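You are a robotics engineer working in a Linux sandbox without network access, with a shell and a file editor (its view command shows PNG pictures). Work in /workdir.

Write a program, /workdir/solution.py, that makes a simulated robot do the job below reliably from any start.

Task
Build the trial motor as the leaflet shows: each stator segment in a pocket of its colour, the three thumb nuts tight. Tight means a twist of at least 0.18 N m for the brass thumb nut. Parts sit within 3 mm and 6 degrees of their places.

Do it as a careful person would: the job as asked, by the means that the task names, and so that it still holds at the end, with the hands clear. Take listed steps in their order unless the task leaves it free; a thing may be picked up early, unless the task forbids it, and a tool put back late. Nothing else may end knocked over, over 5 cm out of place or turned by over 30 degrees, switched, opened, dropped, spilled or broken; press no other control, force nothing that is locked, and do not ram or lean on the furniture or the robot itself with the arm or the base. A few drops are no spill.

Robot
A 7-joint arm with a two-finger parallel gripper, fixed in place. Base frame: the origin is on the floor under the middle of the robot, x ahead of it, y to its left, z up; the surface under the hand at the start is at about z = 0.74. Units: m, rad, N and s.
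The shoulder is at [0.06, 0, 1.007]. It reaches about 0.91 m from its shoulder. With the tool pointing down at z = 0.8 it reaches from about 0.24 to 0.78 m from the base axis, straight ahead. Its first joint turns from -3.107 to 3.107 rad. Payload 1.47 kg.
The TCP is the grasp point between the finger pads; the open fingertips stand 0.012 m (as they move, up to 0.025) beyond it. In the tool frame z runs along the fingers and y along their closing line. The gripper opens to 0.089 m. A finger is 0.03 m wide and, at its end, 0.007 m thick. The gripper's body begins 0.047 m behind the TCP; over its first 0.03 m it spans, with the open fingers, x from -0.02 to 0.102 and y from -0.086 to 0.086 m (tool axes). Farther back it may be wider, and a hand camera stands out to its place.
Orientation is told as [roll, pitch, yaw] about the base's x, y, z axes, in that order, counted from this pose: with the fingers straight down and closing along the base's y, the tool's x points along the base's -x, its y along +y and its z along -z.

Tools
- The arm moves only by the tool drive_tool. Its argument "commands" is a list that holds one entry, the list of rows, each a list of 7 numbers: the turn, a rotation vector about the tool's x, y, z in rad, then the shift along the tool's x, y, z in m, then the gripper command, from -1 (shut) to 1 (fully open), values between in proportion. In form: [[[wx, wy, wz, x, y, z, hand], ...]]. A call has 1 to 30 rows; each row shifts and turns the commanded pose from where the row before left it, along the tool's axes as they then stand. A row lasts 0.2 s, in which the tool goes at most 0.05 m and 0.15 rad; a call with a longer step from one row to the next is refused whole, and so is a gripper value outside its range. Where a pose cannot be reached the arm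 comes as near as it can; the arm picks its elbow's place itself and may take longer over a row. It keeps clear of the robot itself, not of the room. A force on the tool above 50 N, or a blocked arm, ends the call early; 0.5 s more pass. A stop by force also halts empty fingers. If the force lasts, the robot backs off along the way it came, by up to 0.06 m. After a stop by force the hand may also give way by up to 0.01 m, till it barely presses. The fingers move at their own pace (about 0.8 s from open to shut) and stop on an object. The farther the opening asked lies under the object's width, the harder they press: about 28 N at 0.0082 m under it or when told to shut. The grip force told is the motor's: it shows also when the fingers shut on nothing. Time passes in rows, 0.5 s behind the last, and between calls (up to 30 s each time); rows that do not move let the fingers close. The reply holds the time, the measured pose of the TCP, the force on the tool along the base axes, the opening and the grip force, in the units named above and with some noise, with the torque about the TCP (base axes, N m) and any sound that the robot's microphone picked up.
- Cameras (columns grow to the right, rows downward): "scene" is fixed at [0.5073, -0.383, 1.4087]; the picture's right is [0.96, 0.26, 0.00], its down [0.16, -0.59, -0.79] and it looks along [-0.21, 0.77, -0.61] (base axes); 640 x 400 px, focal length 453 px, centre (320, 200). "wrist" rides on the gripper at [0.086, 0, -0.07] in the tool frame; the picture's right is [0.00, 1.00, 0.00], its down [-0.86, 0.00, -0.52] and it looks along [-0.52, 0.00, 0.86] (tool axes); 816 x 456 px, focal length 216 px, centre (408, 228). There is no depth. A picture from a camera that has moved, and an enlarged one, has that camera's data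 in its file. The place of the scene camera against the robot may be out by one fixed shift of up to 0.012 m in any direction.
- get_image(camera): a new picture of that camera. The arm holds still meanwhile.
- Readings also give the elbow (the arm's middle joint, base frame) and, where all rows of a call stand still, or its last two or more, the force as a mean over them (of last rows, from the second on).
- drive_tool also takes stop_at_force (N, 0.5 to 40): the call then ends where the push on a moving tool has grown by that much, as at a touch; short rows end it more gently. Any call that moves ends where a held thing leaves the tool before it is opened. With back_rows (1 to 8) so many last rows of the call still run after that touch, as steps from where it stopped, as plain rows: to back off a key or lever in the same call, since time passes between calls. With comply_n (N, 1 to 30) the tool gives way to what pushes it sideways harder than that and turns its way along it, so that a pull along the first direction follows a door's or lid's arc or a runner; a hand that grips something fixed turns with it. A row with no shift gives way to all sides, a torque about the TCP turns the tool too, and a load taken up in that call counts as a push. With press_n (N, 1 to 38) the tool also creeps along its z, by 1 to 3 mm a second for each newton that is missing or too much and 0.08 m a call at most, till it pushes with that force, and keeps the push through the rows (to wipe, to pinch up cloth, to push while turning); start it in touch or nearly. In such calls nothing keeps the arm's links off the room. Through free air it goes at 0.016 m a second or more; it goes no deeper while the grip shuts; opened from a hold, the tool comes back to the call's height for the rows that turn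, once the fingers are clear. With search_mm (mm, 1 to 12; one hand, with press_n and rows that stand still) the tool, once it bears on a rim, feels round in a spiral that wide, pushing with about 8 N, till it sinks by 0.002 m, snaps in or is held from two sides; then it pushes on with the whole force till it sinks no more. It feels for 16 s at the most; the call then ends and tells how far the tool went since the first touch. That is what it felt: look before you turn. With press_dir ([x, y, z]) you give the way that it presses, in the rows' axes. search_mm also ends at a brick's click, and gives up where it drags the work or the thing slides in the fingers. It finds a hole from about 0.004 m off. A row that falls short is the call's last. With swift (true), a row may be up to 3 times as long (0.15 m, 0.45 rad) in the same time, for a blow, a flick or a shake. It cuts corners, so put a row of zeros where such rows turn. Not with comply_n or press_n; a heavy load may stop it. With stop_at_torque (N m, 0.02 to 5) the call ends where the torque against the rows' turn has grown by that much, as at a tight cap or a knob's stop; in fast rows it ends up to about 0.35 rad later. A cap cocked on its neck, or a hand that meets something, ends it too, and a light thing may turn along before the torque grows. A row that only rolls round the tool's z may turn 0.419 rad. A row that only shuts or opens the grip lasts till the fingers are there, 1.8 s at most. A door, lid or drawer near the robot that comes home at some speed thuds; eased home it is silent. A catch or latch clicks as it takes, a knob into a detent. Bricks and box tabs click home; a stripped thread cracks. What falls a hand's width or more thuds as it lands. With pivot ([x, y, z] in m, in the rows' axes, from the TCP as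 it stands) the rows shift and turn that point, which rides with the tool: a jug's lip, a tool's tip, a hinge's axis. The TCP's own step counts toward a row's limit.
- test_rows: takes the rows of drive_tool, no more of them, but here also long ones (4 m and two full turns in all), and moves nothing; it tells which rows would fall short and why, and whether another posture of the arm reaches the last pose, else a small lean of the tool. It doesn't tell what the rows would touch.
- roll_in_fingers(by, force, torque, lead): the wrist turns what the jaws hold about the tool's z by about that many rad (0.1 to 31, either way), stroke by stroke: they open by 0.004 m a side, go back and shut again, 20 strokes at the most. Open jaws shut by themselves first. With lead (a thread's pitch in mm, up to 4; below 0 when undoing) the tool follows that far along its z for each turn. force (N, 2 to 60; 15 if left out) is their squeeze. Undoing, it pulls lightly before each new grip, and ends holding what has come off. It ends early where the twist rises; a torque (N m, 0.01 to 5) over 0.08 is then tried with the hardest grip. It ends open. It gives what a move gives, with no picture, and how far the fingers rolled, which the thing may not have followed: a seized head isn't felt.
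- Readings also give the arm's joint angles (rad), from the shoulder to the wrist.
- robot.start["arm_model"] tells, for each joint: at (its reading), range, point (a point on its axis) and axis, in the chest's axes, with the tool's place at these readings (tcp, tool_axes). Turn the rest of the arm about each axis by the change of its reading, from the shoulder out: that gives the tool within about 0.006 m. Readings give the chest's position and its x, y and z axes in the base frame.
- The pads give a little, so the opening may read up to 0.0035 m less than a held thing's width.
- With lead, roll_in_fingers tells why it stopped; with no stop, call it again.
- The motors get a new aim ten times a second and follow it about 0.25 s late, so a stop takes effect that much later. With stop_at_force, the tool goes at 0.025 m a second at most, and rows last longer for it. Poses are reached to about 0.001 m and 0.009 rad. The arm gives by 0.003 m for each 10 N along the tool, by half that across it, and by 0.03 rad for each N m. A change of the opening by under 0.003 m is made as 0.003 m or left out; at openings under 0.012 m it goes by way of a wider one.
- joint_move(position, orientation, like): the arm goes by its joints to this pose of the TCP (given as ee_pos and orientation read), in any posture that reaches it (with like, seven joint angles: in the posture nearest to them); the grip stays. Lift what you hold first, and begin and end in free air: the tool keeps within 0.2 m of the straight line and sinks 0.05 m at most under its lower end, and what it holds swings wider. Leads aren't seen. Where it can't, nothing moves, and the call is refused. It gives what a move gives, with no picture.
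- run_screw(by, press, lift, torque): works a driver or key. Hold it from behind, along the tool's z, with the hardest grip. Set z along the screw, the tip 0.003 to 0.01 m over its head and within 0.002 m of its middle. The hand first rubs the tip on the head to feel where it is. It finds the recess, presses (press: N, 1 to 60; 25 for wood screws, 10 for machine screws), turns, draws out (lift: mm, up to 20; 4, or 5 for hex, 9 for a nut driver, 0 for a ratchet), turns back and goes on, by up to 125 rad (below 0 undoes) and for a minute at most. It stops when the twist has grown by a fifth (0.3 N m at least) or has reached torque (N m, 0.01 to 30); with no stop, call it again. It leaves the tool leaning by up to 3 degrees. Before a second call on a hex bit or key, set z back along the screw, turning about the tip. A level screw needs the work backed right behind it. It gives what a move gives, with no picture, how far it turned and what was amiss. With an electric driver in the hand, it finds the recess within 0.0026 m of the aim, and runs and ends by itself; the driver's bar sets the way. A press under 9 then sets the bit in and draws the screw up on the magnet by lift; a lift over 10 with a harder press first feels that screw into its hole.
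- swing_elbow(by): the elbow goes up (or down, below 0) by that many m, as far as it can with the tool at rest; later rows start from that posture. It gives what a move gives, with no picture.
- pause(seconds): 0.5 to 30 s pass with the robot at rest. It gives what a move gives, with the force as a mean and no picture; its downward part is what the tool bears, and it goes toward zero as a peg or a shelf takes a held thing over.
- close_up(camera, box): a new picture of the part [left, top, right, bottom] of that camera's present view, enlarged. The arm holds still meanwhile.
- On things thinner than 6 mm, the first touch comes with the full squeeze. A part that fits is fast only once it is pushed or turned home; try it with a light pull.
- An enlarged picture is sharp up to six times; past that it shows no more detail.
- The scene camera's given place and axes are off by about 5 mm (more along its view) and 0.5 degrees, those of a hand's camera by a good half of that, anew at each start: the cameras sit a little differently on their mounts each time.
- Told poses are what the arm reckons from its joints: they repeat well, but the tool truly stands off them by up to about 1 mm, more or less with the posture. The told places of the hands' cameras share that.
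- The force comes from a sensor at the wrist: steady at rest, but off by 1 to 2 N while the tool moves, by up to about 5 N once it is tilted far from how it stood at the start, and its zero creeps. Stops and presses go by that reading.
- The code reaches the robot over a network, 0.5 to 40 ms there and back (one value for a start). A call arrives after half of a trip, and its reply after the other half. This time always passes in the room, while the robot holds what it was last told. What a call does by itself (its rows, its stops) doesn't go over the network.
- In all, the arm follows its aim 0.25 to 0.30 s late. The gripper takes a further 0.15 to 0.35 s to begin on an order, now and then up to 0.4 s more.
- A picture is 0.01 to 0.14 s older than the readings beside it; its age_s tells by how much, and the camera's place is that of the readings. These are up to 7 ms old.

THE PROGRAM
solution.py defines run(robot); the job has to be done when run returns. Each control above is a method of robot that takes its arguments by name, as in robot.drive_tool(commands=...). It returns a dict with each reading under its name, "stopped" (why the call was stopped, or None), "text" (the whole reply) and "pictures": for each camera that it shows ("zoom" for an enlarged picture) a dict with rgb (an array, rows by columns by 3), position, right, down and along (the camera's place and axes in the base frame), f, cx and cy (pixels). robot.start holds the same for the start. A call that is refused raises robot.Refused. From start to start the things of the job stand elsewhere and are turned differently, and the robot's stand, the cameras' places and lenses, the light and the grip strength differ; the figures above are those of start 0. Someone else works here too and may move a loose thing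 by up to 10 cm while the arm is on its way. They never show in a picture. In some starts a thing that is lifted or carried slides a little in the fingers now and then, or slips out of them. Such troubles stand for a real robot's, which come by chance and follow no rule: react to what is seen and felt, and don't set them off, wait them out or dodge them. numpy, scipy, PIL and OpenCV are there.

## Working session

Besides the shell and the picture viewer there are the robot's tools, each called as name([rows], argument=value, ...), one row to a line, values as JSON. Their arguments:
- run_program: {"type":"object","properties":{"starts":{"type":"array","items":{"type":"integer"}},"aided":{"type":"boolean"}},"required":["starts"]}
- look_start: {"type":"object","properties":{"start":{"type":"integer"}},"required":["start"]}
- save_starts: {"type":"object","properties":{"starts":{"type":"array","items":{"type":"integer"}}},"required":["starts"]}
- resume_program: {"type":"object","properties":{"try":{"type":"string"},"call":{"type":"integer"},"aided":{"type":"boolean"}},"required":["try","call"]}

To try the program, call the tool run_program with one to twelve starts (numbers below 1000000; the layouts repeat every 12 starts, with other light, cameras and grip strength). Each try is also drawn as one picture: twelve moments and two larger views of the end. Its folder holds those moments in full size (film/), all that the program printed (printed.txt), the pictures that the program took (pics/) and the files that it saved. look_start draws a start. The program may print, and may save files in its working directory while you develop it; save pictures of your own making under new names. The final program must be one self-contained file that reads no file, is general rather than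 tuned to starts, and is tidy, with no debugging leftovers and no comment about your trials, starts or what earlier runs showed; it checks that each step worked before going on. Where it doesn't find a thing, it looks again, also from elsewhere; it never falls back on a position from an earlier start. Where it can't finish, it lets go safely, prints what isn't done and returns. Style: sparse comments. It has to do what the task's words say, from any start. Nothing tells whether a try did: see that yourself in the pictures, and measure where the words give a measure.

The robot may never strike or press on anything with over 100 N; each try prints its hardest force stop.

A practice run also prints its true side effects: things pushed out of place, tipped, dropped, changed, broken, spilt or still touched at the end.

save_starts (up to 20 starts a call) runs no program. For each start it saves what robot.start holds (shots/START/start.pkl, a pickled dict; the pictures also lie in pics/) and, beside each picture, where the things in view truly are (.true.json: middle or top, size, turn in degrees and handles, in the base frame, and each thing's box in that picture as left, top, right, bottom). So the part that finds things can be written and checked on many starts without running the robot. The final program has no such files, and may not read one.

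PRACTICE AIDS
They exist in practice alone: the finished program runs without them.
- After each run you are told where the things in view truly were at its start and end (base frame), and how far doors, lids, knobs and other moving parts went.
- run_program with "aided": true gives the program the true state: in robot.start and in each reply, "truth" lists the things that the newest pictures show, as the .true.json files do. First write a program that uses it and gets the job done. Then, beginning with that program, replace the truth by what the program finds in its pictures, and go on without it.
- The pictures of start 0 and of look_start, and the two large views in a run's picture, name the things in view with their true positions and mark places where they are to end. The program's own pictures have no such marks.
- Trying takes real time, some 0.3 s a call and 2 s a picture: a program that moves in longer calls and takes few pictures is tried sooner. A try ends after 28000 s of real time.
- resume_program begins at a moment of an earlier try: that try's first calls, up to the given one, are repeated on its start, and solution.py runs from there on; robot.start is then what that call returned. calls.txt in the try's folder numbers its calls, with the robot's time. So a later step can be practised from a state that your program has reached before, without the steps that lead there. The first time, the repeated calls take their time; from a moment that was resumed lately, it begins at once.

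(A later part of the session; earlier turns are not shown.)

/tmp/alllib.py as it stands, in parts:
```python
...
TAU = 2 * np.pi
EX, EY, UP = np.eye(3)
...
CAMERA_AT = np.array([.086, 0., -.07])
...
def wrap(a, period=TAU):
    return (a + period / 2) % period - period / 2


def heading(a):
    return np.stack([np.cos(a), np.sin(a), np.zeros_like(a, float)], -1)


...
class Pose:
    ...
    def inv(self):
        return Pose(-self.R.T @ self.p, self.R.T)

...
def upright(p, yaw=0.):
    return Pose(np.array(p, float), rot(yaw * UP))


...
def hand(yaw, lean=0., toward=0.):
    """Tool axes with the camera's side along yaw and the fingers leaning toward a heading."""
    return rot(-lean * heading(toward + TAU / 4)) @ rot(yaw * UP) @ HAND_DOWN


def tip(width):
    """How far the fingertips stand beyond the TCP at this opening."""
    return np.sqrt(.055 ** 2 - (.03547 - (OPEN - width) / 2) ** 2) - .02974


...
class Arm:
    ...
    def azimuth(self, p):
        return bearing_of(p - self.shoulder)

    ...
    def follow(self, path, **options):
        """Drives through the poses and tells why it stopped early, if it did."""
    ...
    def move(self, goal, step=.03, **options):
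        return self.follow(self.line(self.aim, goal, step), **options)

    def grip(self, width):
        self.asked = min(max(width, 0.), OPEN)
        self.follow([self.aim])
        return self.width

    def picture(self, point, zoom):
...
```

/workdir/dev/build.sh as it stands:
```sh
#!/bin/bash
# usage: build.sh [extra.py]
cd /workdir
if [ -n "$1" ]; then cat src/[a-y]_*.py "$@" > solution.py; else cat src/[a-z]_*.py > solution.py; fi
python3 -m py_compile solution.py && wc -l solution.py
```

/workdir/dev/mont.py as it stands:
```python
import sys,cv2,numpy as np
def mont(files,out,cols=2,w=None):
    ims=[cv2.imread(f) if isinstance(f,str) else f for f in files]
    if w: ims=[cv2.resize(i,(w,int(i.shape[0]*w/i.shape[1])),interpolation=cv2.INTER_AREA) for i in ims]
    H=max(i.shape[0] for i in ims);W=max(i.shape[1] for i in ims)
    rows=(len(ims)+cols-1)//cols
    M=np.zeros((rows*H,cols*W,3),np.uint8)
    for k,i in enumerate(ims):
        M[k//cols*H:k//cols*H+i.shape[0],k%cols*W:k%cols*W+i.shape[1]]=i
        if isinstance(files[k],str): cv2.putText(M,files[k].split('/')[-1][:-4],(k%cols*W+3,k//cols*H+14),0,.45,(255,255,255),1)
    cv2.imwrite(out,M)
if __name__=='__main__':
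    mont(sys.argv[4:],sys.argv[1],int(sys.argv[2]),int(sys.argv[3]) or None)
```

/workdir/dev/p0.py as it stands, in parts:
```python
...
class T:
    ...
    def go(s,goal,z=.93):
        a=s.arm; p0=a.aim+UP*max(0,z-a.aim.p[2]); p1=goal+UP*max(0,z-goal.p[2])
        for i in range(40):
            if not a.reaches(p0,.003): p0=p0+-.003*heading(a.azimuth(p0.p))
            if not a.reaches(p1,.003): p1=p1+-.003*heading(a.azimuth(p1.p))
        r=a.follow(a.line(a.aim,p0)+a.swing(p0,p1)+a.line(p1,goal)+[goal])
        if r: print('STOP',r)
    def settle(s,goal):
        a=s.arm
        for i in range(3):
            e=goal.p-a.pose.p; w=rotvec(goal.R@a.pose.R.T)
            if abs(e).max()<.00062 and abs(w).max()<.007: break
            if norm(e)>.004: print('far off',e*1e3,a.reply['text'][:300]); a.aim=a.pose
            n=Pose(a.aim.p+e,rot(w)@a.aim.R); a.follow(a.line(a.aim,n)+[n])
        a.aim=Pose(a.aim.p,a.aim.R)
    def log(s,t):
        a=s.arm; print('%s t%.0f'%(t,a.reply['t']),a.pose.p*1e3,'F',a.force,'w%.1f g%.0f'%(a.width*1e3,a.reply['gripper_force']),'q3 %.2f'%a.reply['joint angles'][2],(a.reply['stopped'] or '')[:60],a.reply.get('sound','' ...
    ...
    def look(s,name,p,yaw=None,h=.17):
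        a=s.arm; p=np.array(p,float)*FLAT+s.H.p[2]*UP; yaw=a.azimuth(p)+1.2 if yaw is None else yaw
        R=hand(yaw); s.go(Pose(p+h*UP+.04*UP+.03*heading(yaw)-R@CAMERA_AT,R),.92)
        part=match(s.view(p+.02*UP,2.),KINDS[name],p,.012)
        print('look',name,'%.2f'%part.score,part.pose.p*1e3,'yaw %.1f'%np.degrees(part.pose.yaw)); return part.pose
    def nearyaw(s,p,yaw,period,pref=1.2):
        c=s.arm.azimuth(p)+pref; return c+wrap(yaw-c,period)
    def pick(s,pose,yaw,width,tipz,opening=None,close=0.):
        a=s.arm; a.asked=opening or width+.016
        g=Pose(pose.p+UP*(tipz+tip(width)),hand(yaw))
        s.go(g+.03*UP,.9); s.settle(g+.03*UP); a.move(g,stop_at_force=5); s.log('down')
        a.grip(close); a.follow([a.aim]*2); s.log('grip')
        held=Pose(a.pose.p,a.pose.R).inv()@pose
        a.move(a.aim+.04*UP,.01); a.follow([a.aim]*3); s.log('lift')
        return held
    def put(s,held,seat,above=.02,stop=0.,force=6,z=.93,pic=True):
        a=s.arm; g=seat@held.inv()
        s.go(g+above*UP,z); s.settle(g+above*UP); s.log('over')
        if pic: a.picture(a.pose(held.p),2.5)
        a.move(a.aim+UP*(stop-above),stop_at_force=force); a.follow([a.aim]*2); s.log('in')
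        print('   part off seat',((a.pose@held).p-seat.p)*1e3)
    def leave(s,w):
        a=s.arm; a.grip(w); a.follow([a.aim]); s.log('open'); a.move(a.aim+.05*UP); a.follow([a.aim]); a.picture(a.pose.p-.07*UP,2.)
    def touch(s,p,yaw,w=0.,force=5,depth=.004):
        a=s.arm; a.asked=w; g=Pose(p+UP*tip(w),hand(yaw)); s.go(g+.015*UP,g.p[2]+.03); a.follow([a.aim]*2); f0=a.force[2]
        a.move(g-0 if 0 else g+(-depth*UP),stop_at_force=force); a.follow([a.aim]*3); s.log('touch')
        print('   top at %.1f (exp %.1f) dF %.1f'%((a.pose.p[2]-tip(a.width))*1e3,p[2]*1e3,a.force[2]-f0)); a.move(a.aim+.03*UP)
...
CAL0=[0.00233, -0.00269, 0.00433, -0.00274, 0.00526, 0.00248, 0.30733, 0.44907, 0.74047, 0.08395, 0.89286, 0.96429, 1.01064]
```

resume_program(try="009_start0", call=134)

```text
start 0: the program ran to its end; ended at 408 s after 145 calls; force stops 0; side effects: none; picture: runs/011_start0/film.png
truly, at the start (base frame, m): trial motor housing middle [0.308, 0.449, 0.794], turned -45.0 degrees; red stator segment middle [0.45, 0.518, 0.762], turned -33.0 degrees; yellow stator segment middle [0.125, 0.451, 0.762], turned -56.0 degrees; blue stator segment middle [0.125, 0.668, 0.762], turned -125.0 degrees; red stator segment middle [0.214, 0.609, 0.762], turned -87.0 degrees; yellow stator segment middle [0.214, 0.704, 0.762], turned -6.0 degrees; blue stator segment middle [-0.052, 0.567, 0.762], turned -65.0 degrees; red stator segment middle [0.091, 0.533, 0.762], turned 35.0 degrees; yellow stator segment middle [0.347, 0.639, 0.762], turned -59.0 degrees; blue stator segment middle [0.052, 0.685, 0.762], turned -120.0 degrees; motor bearing middle [0.02, 0.504, 0.748], turned 162.0 degrees; motor bearing middle [0.237, 0.367,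 0.748], turned 118.0 degrees; magnet rotor middle [0.629, 0.214, 0.799], turned 55.0 degrees; terminal ring middle [0.337, 0.265, 0.749], turned 153.0 degrees; three-armed end shield middle [0.506, 0.388, 0.749], turned 25.0 degrees; white spacer middle [0.463, 0.162, 0.748], turned 165.0 degrees
truly, at the end (base frame, m): trial motor housing middle [0.308, 0.449, 0.794], turned -45.0 degrees; motor bearing middle [0.02, 0.504, 0.748], turned 162.0 degrees; terminal ring middle [0.337, 0.265, 0.749], turned 153.0 degrees; three-armed end shield middle [0.506, 0.388, 0.749], turned 25.0 degrees; white spacer middle [0.463, 0.162, 0.748], turned 165.0 degrees; white spacer middle [0.421, 0.098, 0.748], turned -113.0 degrees; white spacer middle [0.616, 0.099, 0.748], turned -84.0 degrees; brass thumb nut middle [0.585, 0.15, 0.748], turned 53.0 degrees; brass thumb nut middle [0.566, -0.03, 0.748], turned -158.0 degrees; brass thumb nut middle [0.516, 0.151, 0.748], turned 13.0 degrees
7.8 801.6] F [-0.4  0.   0.1] w30.0 g28 q3 0.06  
lift t287 [125.9 667.9 842. ] F [-0.2  0.  -1.6] w30.0 g28 q3 0.07  
over t292 [348.1 453.  881.7] F [-0.3 -0.2 -1.7] w30.0 g28 q3 0.07  
in t295 [348.7 452.4 840.6] F [ 0.7 -2.6 -1.9] w30.0 g28 q3 0.07  
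   part off seat [0.9 0.2 9.4]
open t297 [348.3 452.9 840.4] F [-0.4  0.   0.2] w37.6 g0 q3 0.07  
look blue 0.86 [-53.  566.9 740.6] yaw -65.1
down t309 [-52.  566.8 801.2] F [-0.3  0.1  0.1] w45.6 g0 q3 0.28  
grip t312 [-51.9 566.7 801. ] F [-0.7 -0.2  0.2] w30.0 g28 q3 0.25  
lift t314 [-51.6 566.6 841.4] F [-0.1  0.1 -1.8] w30.0 g27 q3 0.27  
over t319 [285.  483.1 879.8] F [-0.2  0.3 -1.5] w30.0 g28 q3 0.31  
in t322 [284.7 483.4 838.9] F [-2.2 -0.6 -1.6] w30.0 g28 q3 0.31  
   part off seat [0.2 0.3 8.5]
open t324 [285.1 483.2 839. ] F [-0.1 -0.2  0.1] w37.6 g0 q3 0.31  
look blue 0.79 [ 51.9 684.8 740.3] yaw -120.6
down t337 [ 53.  685.  801.5] F [ 0.2  0.5 -0.1] w45.6 g0 q3 -0.07  
grip t340 [ 53.  684.6 801.7] F [-0.2  0.   0.5] w30.0 g28 q3 -0.07  
lift t342 [ 52.7 684.4 841.6] F [-0.1 -0.3 -1.6] w30.0 g28 q3 -0.07  
over t348 [290.2 411.4 881.7] F [ 0.   0.1 -1.6] w30.0 g28 q3 -0.39  
in t351 [290.8 412.2 840.5] F [-0.1 -0.1 -1.3] w30.0 g28 q3 -0.44  
   part off seat [0.6 0.7 9.2]
open t353 [290.8 412.2 840.5] F [-0.1 -0.1  0.3] w37.6 g0 q3 -0.44  
touch t360 [289.  407.1 838.3] F [-0.2  0.   0.9] w0.0 g22 q3 -0.41 stopped in row 1: the force on the tool changed by as much a 
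press 10 t363 [289.1 407.4 838.3] F [-1.  -3.5 10.3] w0.0 g22 q3 -0.41  
   top at 813.8  [0.092, 0.1, 1.2848]
joints allow a turn about the tool's z of: [1.92, -4.538]
chest position: [-0.0003, -0.0001, 1.0071]
chest axes: [[1.0, 0.0, 0.0001], [0.0, 1.0, 0.0002], [-0.0001, -0.0002, 1.0]]
press 25 t366 [289.1 407.4 838.2] F [ -5.  -10.7  26.6] w0.0 g22 q3 -0.41  
   top at 813.7 
   top at 813.8
look rotor 0.93 [628.1 213.3 740.5] yaw 2.8
down t379 [627.7 211.6 851.5] F [ 0.2 -0.1  0.2] w40.0 g0 q3 -0.40  
grip t381 [627.7 211.6 851.6] F [0.2 0.1 0.1] w12.0 g28 q3 -0.40  
lift t384 [627.7 211.8 891.5] F [ 0.1 -0.1 -4.8] w12.0 g28 q3 -0.41  
over t392 [306.5 447.7 932.7] F [ 0.   0.2 -4.6] w12.0 g28 q3 -0.25  
in t396 [306.8 447.8 871.3] F [ 0.  -0.3 -1.6] w12.0 g28 q3 -0.23  
   part off seat [ 0.1 -0.1 -1.8]
open t398 [306.8 447.7 870.3] F [0.2 0.2 0.2] w29.6 g0 q3 -0.23  
touch t405 [307.7 449.1 902.4] F [-0.1  0.1  0.3] w0.0 g24 q3 -0.21  
   top at 877.9 (exp 880.5) dF -0.1
look ring 0.78 [349.3 264.9 740.5] yaw 23.3
```

```bash
cd /workdir; head -30 runs/011_start0/printed.txt | cut -c1-200;  fs=(runs/011_start0/pics/*zoom.png); n=${#fs[@]}; python3 dev/mont.py v/a.png 2 800 ${fs[n-6]} ${fs[n-5]} ${fs[n-3]} ${fs[n-2]}; tail -3 runs/011_start0/calls.txt
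```

```text
touch t200 [307.1 449.4 806.8] F [-0.3  0.   0.9] w0.0 g23 q3 0.06 stopped in row 1: the force on the tool changed by as much a 
press 10 t202 [307.1 449.5 806.8] F [-2.4 -4.6 10.3] w0.0 g22 q3 0.06  
   top at 782.3 0.1389, 0.1328, 1.2609]
joints allow a turn about the tool's z of: [4.538, -2.793]
chest position: [-0.0, -0.0004, 1.0071]
chest axes: [[1.0, 0.0, 0.0002], [0.0, 1.0, 0.0003], [-0.0002, -0.0003, 1.0]]
press 20 t205 [307.2 449.6 806.7] F [-5.1 -8.8 19.8] w0.0 g22 q3 0.06  
   top at 782.2 
press 30 t208 [307.  449.7 804.2] F [ -7.3 -13.3  29.6] w0.0 g22 q3 0.06  
   top at 779.7 
press 38 t210 [307.1 449.4 802.5] F [ -9.9 -18.   39.5] w0.0 g22 q3 0.06  
   top at 778.0 
   top at 778.1
look yellow 0.98 [214.  704.2 740.4] yaw -6.7
down t226 [215.4 704.8 802.3] F [-0.4  0.2 -0.2] w45.6 g0 q3 -0.14  
grip t229 [215.5 704.8 802.1] F [-0.2 -0.4  0.3] w30.0 g28 q3 -0.14  
lift t232 [215.1 703.6 841.4] F [ 0.   0.2 -1.3] w30.0 g28 q3 -0.13  
over t238 [269.1 433.4 882. ] F [-0.3  0.  -1.5] w30.0 g28 q3 0.25  
in t241 [269.6 432.8 840.8] F [ 1.6 -0.9 -1.7] w30.0 g28 q3 0.25  
   part off seat [ 0.1 -0.4  9.1]
open t243 [269.5 433.4 841.2] F [-0.2 -0.3  0.5] w37.6 g0 q3 0.25  
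look yellow 0.88 [347.  638.9 740.4] yaw -59.3
down t254 [347.7 639.5 802. ] F [-0.6  0.1  0.6] w45.6 g0 q3 0.18  
grip t257 [347.6 639.5 802.1] F [-0.7  0.2  0.3] w30.0 g28 q3 0.18  
lift t259 [347.6 639.  841.9] F [-0.4  0.  -1.6] w30.0 g28 q3 0.19  
over t264 [340.8 425.4 881.5] F [-0.5  0.2 -1.2] w30.0 g28 q3 0.06  
in t267 [341.2 425.9 841.1] F [ 0.2  0.1 -1.4] w30.0 g28 q3 0.01  
   part off seat [0.4 0.2 9.5]
open t269 [341.2 425.8 841.1] F [-0.2 -0.2  0.3] w37.6 g0 q3 0.01  
look blue 0.85 [124.9 668.1 740.4] yaw -125.1
277 405.6 s drive_tool
278 408.3 s drive_tool
279 408.3 s close_up
```

View /workdir/v/a.png

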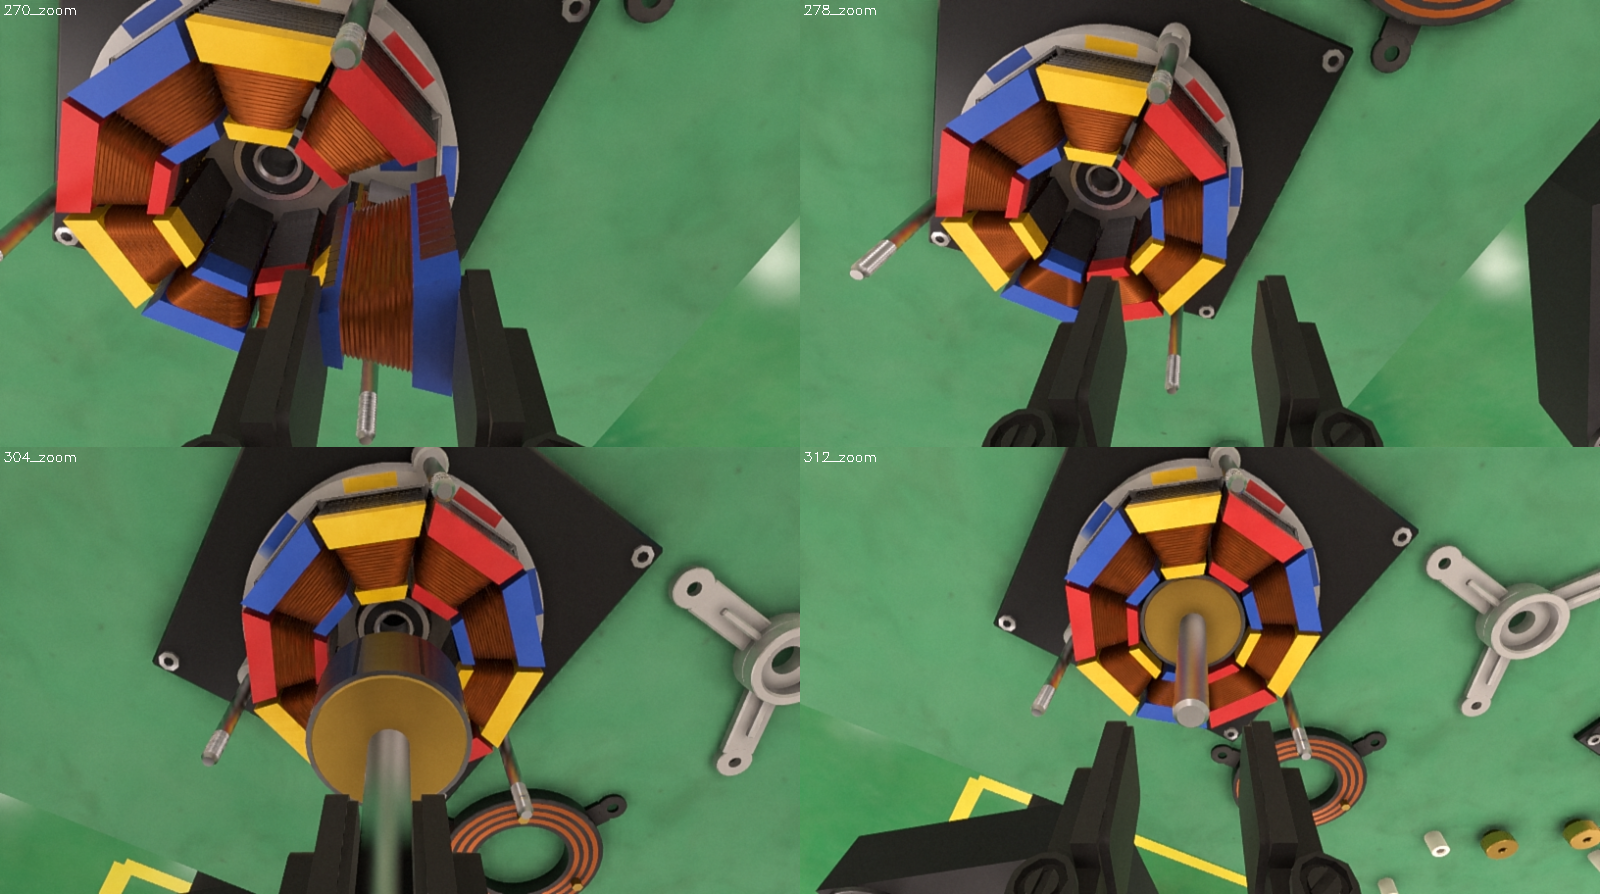

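```bash
cd /workdir; cat > dev/p1.py <<'E'
def run(robot):
    t=T(robot,CAL0); a=t.arm; H=t.H; S=H.yaw+TAU/6
    r=t.look('ring',(.349,.265,0),h=.2); yaw=t.nearyaw(r.p,r.yaw,TAU/3,0.3)
    a.asked=.028; g=Pose(r.p+UP*(.003+tip(.038)),hand(yaw)); t.go(g+.03*UP,.9); t.settle(g+.03*UP); a.move(g,stop_at_force=5); t.log('down')
    a.grip(.05); a.follow([a.aim]*2); t.log('grip'); held=a.pose.inv()@r
    a.move(a.aim+.03*UP,.01); a.follow([a.aim]*3); t.log('lift'); a.picture(a.pose(held.p),1.6)
    seat=upright(H.p+.0735*UP,r.yaw+wrap(S-r.yaw,TAU/3))
    t.put(held,seat,.042,-.002,z=.95); a.picture(a.pose(held.p),1.6); t.leave(.028)
    t.touch(H.p+.0855*UP+.041*heading(S),S+TAU/4)
    for k,p in enumerate(((.463,.162),(.421,.098),(.616,.099))):
        s=t.look('spacer',(*p,0)); ang=S+k*TAU/3; yaw=t.nearyaw(H.p,ang,np.pi,0); y0=a.azimuth(s.p)+.5
        held=t.pick(s,y0,.015,.008)
        seat=upright(H.p+.0775*UP+.066*heading(ang),s.yaw+yaw-y0)
        t.put(held,seat,.036,-.002,z=.94); t.leave(.025)
    s=t.look('shield',(.512,.388,0),h=.2); yaw=t.nearyaw(s.p,s.yaw,TAU/3,0.3)
    held=t.pick(s,yaw,.042,.011); a.picture(a.pose(held.p),1.6)
    seat=upright(H.p+.0935*UP,s.yaw+wrap(S-s.yaw,TAU/3))
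    t.put(held,seat,.05,-.002,z=.95); t.leave(.055)
    b=t.look('bearing',(.02,.504,0)); yaw=t.nearyaw(b.p,0,.01,.3)
    held=t.pick(b,yaw,.032,.010)
    seat=upright(H.p+.100*UP,b.yaw)
    t.put(held,seat,.044,0.,z=.95); t.leave(.040)
    t.look('nut',(.585,.15,0))
E
dev/build.sh dev/p0.py dev/p1.py
```

```text
687 solution.py
```

resume_program(try="011_start0", call=278)

```text
start 0: the program ran to its end; ended at 584 s after 127 calls; force stops 0; side effects: none; picture: runs/012_start0/film.png
truly, at the start (base frame, m): trial motor housing middle [0.308, 0.449, 0.794], turned -45.0 degrees; red stator segment middle [0.45, 0.518, 0.762], turned -33.0 degrees; yellow stator segment middle [0.125, 0.451, 0.762], turned -56.0 degrees; blue stator segment middle [0.125, 0.668, 0.762], turned -125.0 degrees; red stator segment middle [0.214, 0.609, 0.762], turned -87.0 degrees; yellow stator segment middle [0.214, 0.704, 0.762], turned -6.0 degrees; blue stator segment middle [-0.052, 0.567, 0.762], turned -65.0 degrees; red stator segment middle [0.091, 0.533, 0.762], turned 35.0 degrees; yellow stator segment middle [0.347, 0.639, 0.762], turned -59.0 degrees; blue stator segment middle [0.052, 0.685, 0.762], turned -120.0 degrees; motor bearing middle [0.02, 0.504, 0.748], turned 162.0 degrees; motor bearing middle [0.237, 0.367, 0.748], turned 118.0 degrees; magnet rotor middle [0.629, 0.214, 0.799], turned 55.0 degrees; terminal ring middle [0.337, 0.265, 0.749], turned 153.0 degrees; three-armed end shield middle [0.506, 0.388, 0.749], turned 25.0 degrees; white spacer middle [0.463, 0.162, 0.748], turned 165.0 degrees
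truly, at the end (base frame, m): trial motor housing middle [0.308, 0.449, 0.794], turned -45.0 degrees; yellow stator segment middle [0.27, 0.432, 0.792], turned 115.0 degrees; blue stator segment middle [0.284, 0.483, 0.792], turned 35.0 degrees; red stator segment middle [0.318, 0.411, 0.792], turned -165.0 degrees; yellow stator segment middle [0.34, 0.426, 0.792], turned -125.0 degrees; blue stator segment middle [0.291, 0.413, 0.792], turned 155.0 degrees; magnet rotor middle [0.308, 0.45, 0.819], turned 54.0 degrees; terminal ring middle [0.301, 0.441, 0.84], turned -165.0 degrees; three-armed end shield middle [0.307, 0.463, 0.859], turned 76.0 degrees; white spacer middle [0.346, 0.394, 0.834], turned 7.0 degrees; brass thumb nut middle [0.585, 0.15, 0.748], turned 53.0 degrees; brass thumb nut middle [0.566, -0.03, 0.748], turned -158.0 degrees; brass thumb nut middle [0.516, 0.151, 0.748], turned 13.0 degrees
 top at 835.1 (exp 826.0) dF 0.4
look spacer 1.00 [462.5 161.5 740.5] yaw 1.7
down t450 [461.8 160.3 773. ] F [-0.2  0.1 -0.1] w30.8 g0 q3 -0.14  
grip t453 [461.9 160.4 773.3] F [0.2 0.2 0. ] w14.0 g28 q3 -0.14  
lift t455 [462.  160.3 813.2] F [ 0.1  0.2 -0.7] w14.0 g28 q3 -0.15  
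over t461 [335.3 507.6 887. ] F [-0.2  0.2 -0.3] w14.0 g28 q3 0.15  
in t464 [335.4 507.6 855.9] F [0.6 0.9 0.6] w14.0 g28 q3 0.15  
   part off seat [ 0.3 -0.1  5.1]
open t466 [335.8 507.6 856.6] F [0.7 0.1 2.6] w25.2 g0 q3 0.15  
look spacer 1.00 [421.   97.8 740.5] yaw -0.1
down t480 [419.4  97.  772.4] F [-0.1  0.6 -0.2] w31.2 g0 q3 -0.09  
grip t482 [419.4  97.  772.4] F [ 0.   0.1 -0.2] w14.0 g28 q3 -0.09  
lift t485 [419.7  97.  812.1] F [-0.1  0.3 -0.2] w14.0 g28 q3 -0.09  
over t491 [239.2 443.5 886. ] F [-2.5 -0.1  1.3] w14.0 g28 q3 0.49  
in t493 [239.9 443.3 885.5] F [-0.2  0.1 -0.1] w14.0 g28 q3 0.49  
   part off seat [ 0.1 -0.6 35.6]
open t495 [239.9 443.3 885.5] F [-0.2  0.1 -0.1] w25.2 g0 q3 0.49  
look spacer 1.00 [615.4  98.1 740.5] yaw 1.5
down t507 [614.3  96.7 773.9] F [-0.1  0.2  0.4] w31.2 g0 q3 0.08  
grip t510 [614.3  96.7 773.8] F [-0.1  0.   0.5] w14.4 g28 q3 0.08  
lift t512 [614.6  96.9 813.4] F [-0.1  0.5 -0.2] w14.4 g28 q3 0.09  
over t519 [346.6 393.4 887. ] F [0.2 0.2 0.1] w14.4 g28 q3 0.53  
in t521 [347.5 393.3 880.4] F [-0.1  0.1  0. ] w14.4 g28 q3 0.53  
   part off seat [ 1.2 -0.4 29.1]
open t523 [346.3 393.2 880.5] F [0.2 0.1 0.3] w24.4 g0 q3 0.53  
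look shield 0.63 [498.7 378.  740.7] yaw 14.8
down t535 [497.8 377.1 775.9] F [0.1 0.1 0.2] w57.6 g0 q3 0.13  
grip t538 [497.6 377.2 775.7] F [0.3 0.5 0.1] w43.2 g28 q3 0.13  
lift t541 [498.1 377.3 815.7] F [ 0.2  0.3 -0.9] w43.2 g28 q3 0.14  
over t546 [307.6 447.1 919.5] F [-0.3  0.3 -1. ] w43.2 g27 q3 0.39  
in t549 [307.1 447.6 898.8] F [0.7 0.9 0.3] w42.8 g27 q3 0.39  
   part off seat [-0.1 -0.1 29.8]
open t551 [307.1 447.3 898.4] F [-0.1  0.2  0.1] w54.5 g0 q3 0.39  
look bearing 1.00 [ 19.5 504.  740.5] yaw -5.0
down t563 [ 20.1 503.2 774.1] F [0.3 0.  0.1] w47.6 g0 q3 0.54  
grip t566 [ 20.1 503.  773.9] F [ 0.1  0.3 -0.1] w31.2 g28 q3 0.54  
lift t569 [ 20.  503.  813.1] F [-0.2  0.2 -0.7] w31.2 g28 q3 0.59  
over t574 [308.2 448.5 917.7] F [ 0.1  0.2 -0.5] w31.2 g28 q3 0.46  
in t576 [308.5 448.4 907. ] F [2.5 1.1 0. ] w31.2 g28 q3 0.46  
   part off seat [ 0.7  0.4 33.1]
open t578 [307.8 448.1 906.9] F [ 0.1  0.3 -0.1] w39.6 g0 q3 0.46  
look nut 0.65 [584.6 149.3 740.5] yaw 2.2
```

```bash
cd /workdir; head -12 runs/012_start0/printed.txt | cut -c1-200;  fs=(runs/012_start0/pics/*zoom.png); n=${#fs[@]}; echo $n; python3 dev/mont.py v/a.png 3 600 ${fs[@]:n-23:9} ${fs[n-7]} ${fs[n-6]} ${fs[n-5]}
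```

```text
look ring 0.72 [349.7 264.9 740.5] yaw 23.4
down t417 [349.2 264.7 767.5] F [0.2 0.3 0. ] w28.1 g0 q3 -0.14  
grip t419 [349.1 264.7 767.3] F [-0.2  0.3 -1.1] w50.4 g0 q3 -0.14  
lift t421 [349.5 264.5 797.4] F [ 0.   0.  -0.9] w50.4 g0 q3 -0.15  
over t425 [306.6 448.2 883. ] F [-0.1  0.1 -0.7] w50.4 g0 q3 -0.02  
in t428 [306.8 450.  873.5] F [ 1.5  4.6 -2.2] w50.4 g0 q3 -0.02  
   part off seat [-0.2  1.7 32.7]
open t430 [305.9 447.9 874.1] F [-0.1 -0.1  0. ] w28.4 g0 q3 -0.02  
touch t439 [324.3 484.2 859.6] F [-0.1  0.8  0.6] w0.0 g20 q3 0.15  
   top at 835.1 (exp 826.0) dF 0.4
look spacer 1.00 [462.5 161.5 740.5] yaw 1.7
down t450 [461.8 160.3 773. ] F [-0.2  0.1 -0.1] w30.8 g0 q3 -0.14  
22
```

View /workdir/v/a.png

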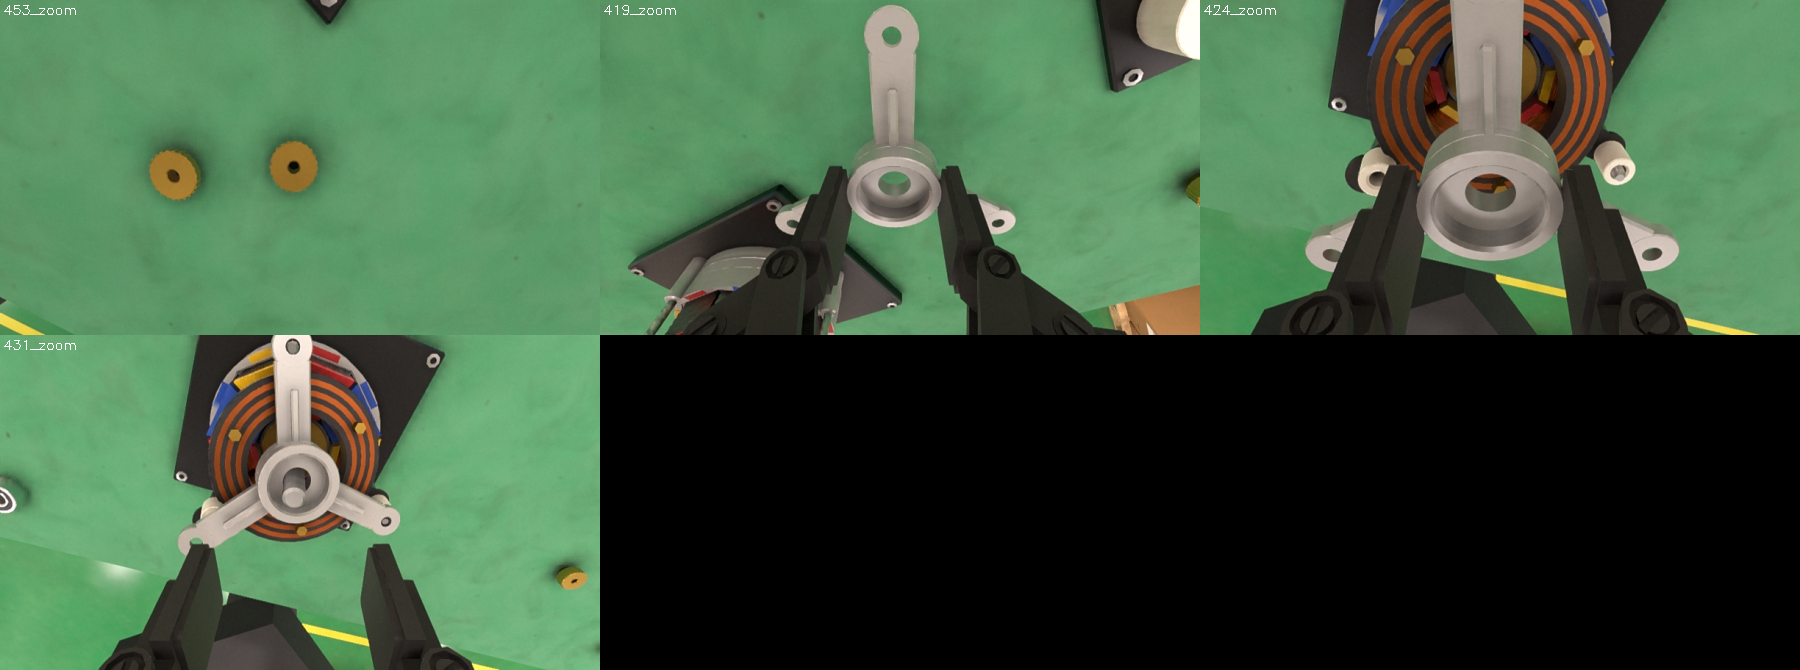

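```bash
cd /workdir; fs=(runs/012_start0/pics/*zoom.png); python3 dev/mont.py v/a.png 2 816 ${fs[@]:1:4}
```

```text
(no output)
```

View /workdir/v/a.png

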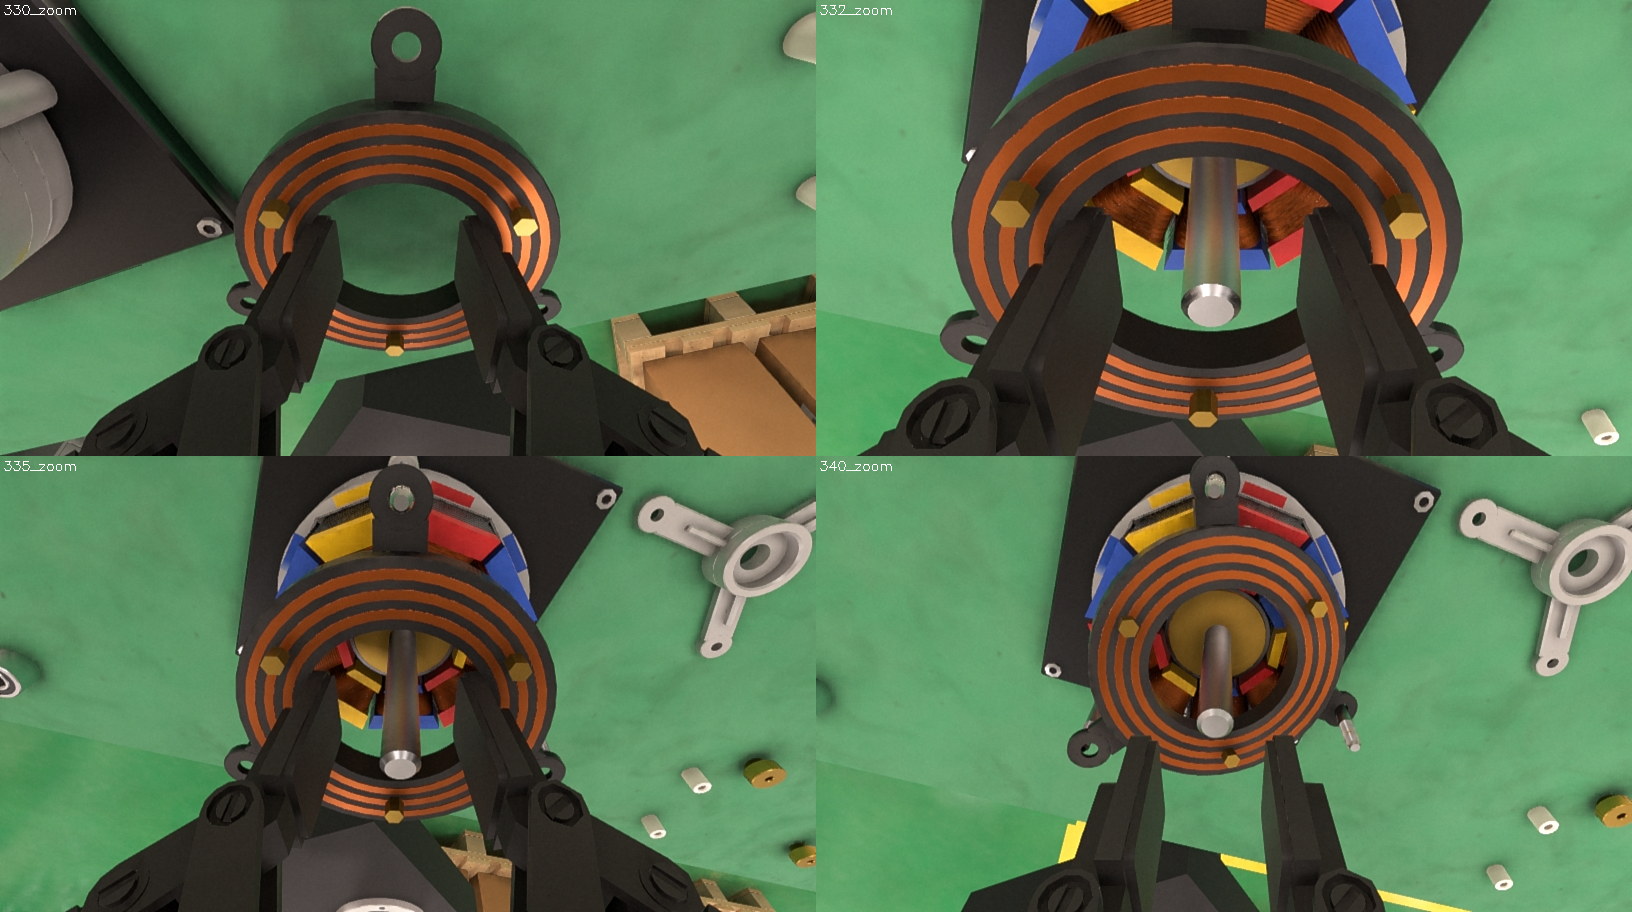

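```bash
cd /workdir
grep -n close_up runs/009_start0/calls.txt | head -6; cat > dev/p1.py <<'E'
def run(robot):
    t=T(robot,CAL0); a=t.arm; H=t.H
    for P,z in (((.3495,.265,.745),2.2),((.4987,.378,.75),2.2),((.5846,.1493,.748),6),((.581,.232,.76),3.5),((*H.p[:2],.81),2.2)):
        P=np.array(P); az=a.azimuth(P)
        for rel,back,side,h in ((0,0.,0,.2),(1.8,.05,.16,.17),(-1.8,.05,-.16,.17),(0.,.06,.24,.16)):
            yaw=az+rel; R=hand(yaw); p=P+h*UP+back*heading(yaw)+side*heading(yaw+TAU/4)-R@CAMERA_AT
            p[2]=max(p[2],.895); t.go(Pose(p,R),.9); a.picture(P,z)
E
dev/build.sh dev/p0.py dev/p1.py
```

```text
3:3 9.1 s close_up
5:5 13.4 s close_up
7:7 17.2 s close_up
9:9 21.0 s close_up
11:11 25.2 s close_up
13:13 28.9 s close_up
671 solution.py
```

resume_program(try="009_start0", call=11)

```text
start 0: the program ran to its end; ended at 123 s after 46 calls; force stops 0; side effects: none; picture: runs/013_start0/film.png
truly, at the start (base frame, m): trial motor housing middle [0.308, 0.449, 0.794], turned -45.0 degrees; red stator segment middle [0.45, 0.518, 0.762], turned -33.0 degrees; yellow stator segment middle [0.125, 0.451, 0.762], turned -56.0 degrees; blue stator segment middle [0.125, 0.668, 0.762], turned -125.0 degrees; red stator segment middle [0.214, 0.609, 0.762], turned -87.0 degrees; yellow stator segment middle [0.214, 0.704, 0.762], turned -6.0 degrees; blue stator segment middle [-0.052, 0.567, 0.762], turned -65.0 degrees; red stator segment middle [0.091, 0.533, 0.762], turned 35.0 degrees; yellow stator segment middle [0.347, 0.639, 0.762], turned -59.0 degrees; blue stator segment middle [0.052, 0.685, 0.762], turned -120.0 degrees; motor bearing middle [0.02, 0.504, 0.748], turned 162.0 degrees; motor bearing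 middle [0.237, 0.367, 0.748], turned 118.0 degrees; magnet rotor middle [0.629, 0.214, 0.799], turned 55.0 degrees; terminal ring middle [0.337, 0.265, 0.749], turned 153.0 degrees; three-armed end shield middle [0.506, 0.388, 0.749], turned 25.0 degrees; white spacer middle [0.463, 0.162, 0.748], turned 165.0 degrees
truly, at the end (base frame, m): trial motor housing middle [0.308, 0.449, 0.794], turned -45.0 degrees; red stator segment middle [0.45, 0.518, 0.762], turned -33.0 degrees; yellow stator segment middle [0.125, 0.451, 0.762], turned -56.0 degrees; blue stator segment middle [0.125, 0.668, 0.762], turned -125.0 degrees; red stator segment middle [0.214, 0.609, 0.762], turned -87.0 degrees; yellow stator segment middle [0.214, 0.704, 0.762], turned -6.0 degrees; blue stator segment middle [-0.052, 0.567, 0.762], turned -65.0 degrees; red stator segment middle [0.091, 0.533, 0.762], turned 35.0 degrees; yellow stator segment middle [0.347, 0.639, 0.762], turned -59.0 degrees; blue stator segment middle [0.052, 0.685, 0.762], turned -120.0 degrees; motor bearing middle [0.02, 0.504, 0.748], turned 162.0 degrees; motor bearing middle [0.237, 0.367, 0.748], turned 118.0 degrees; magnet rotor middle [0.629, 0.214, 0.799], turned 55.0 degrees; terminal ring middle [0.337, 0.265, 0.749], turned 153.0 degrees; three-armed end shield middle [0.506, 0.388, 0.749], turned 25.0 degrees; white spacer middle [0.463, 0.162, 0.748], turned 165.0 degrees
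```

```bash
cd /workdir; fs=(runs/013_start0/pics/*zoom.png); python3 dev/mont.py v/a.png 4 480 ${fs[@]}
```

```text
(no output)
```

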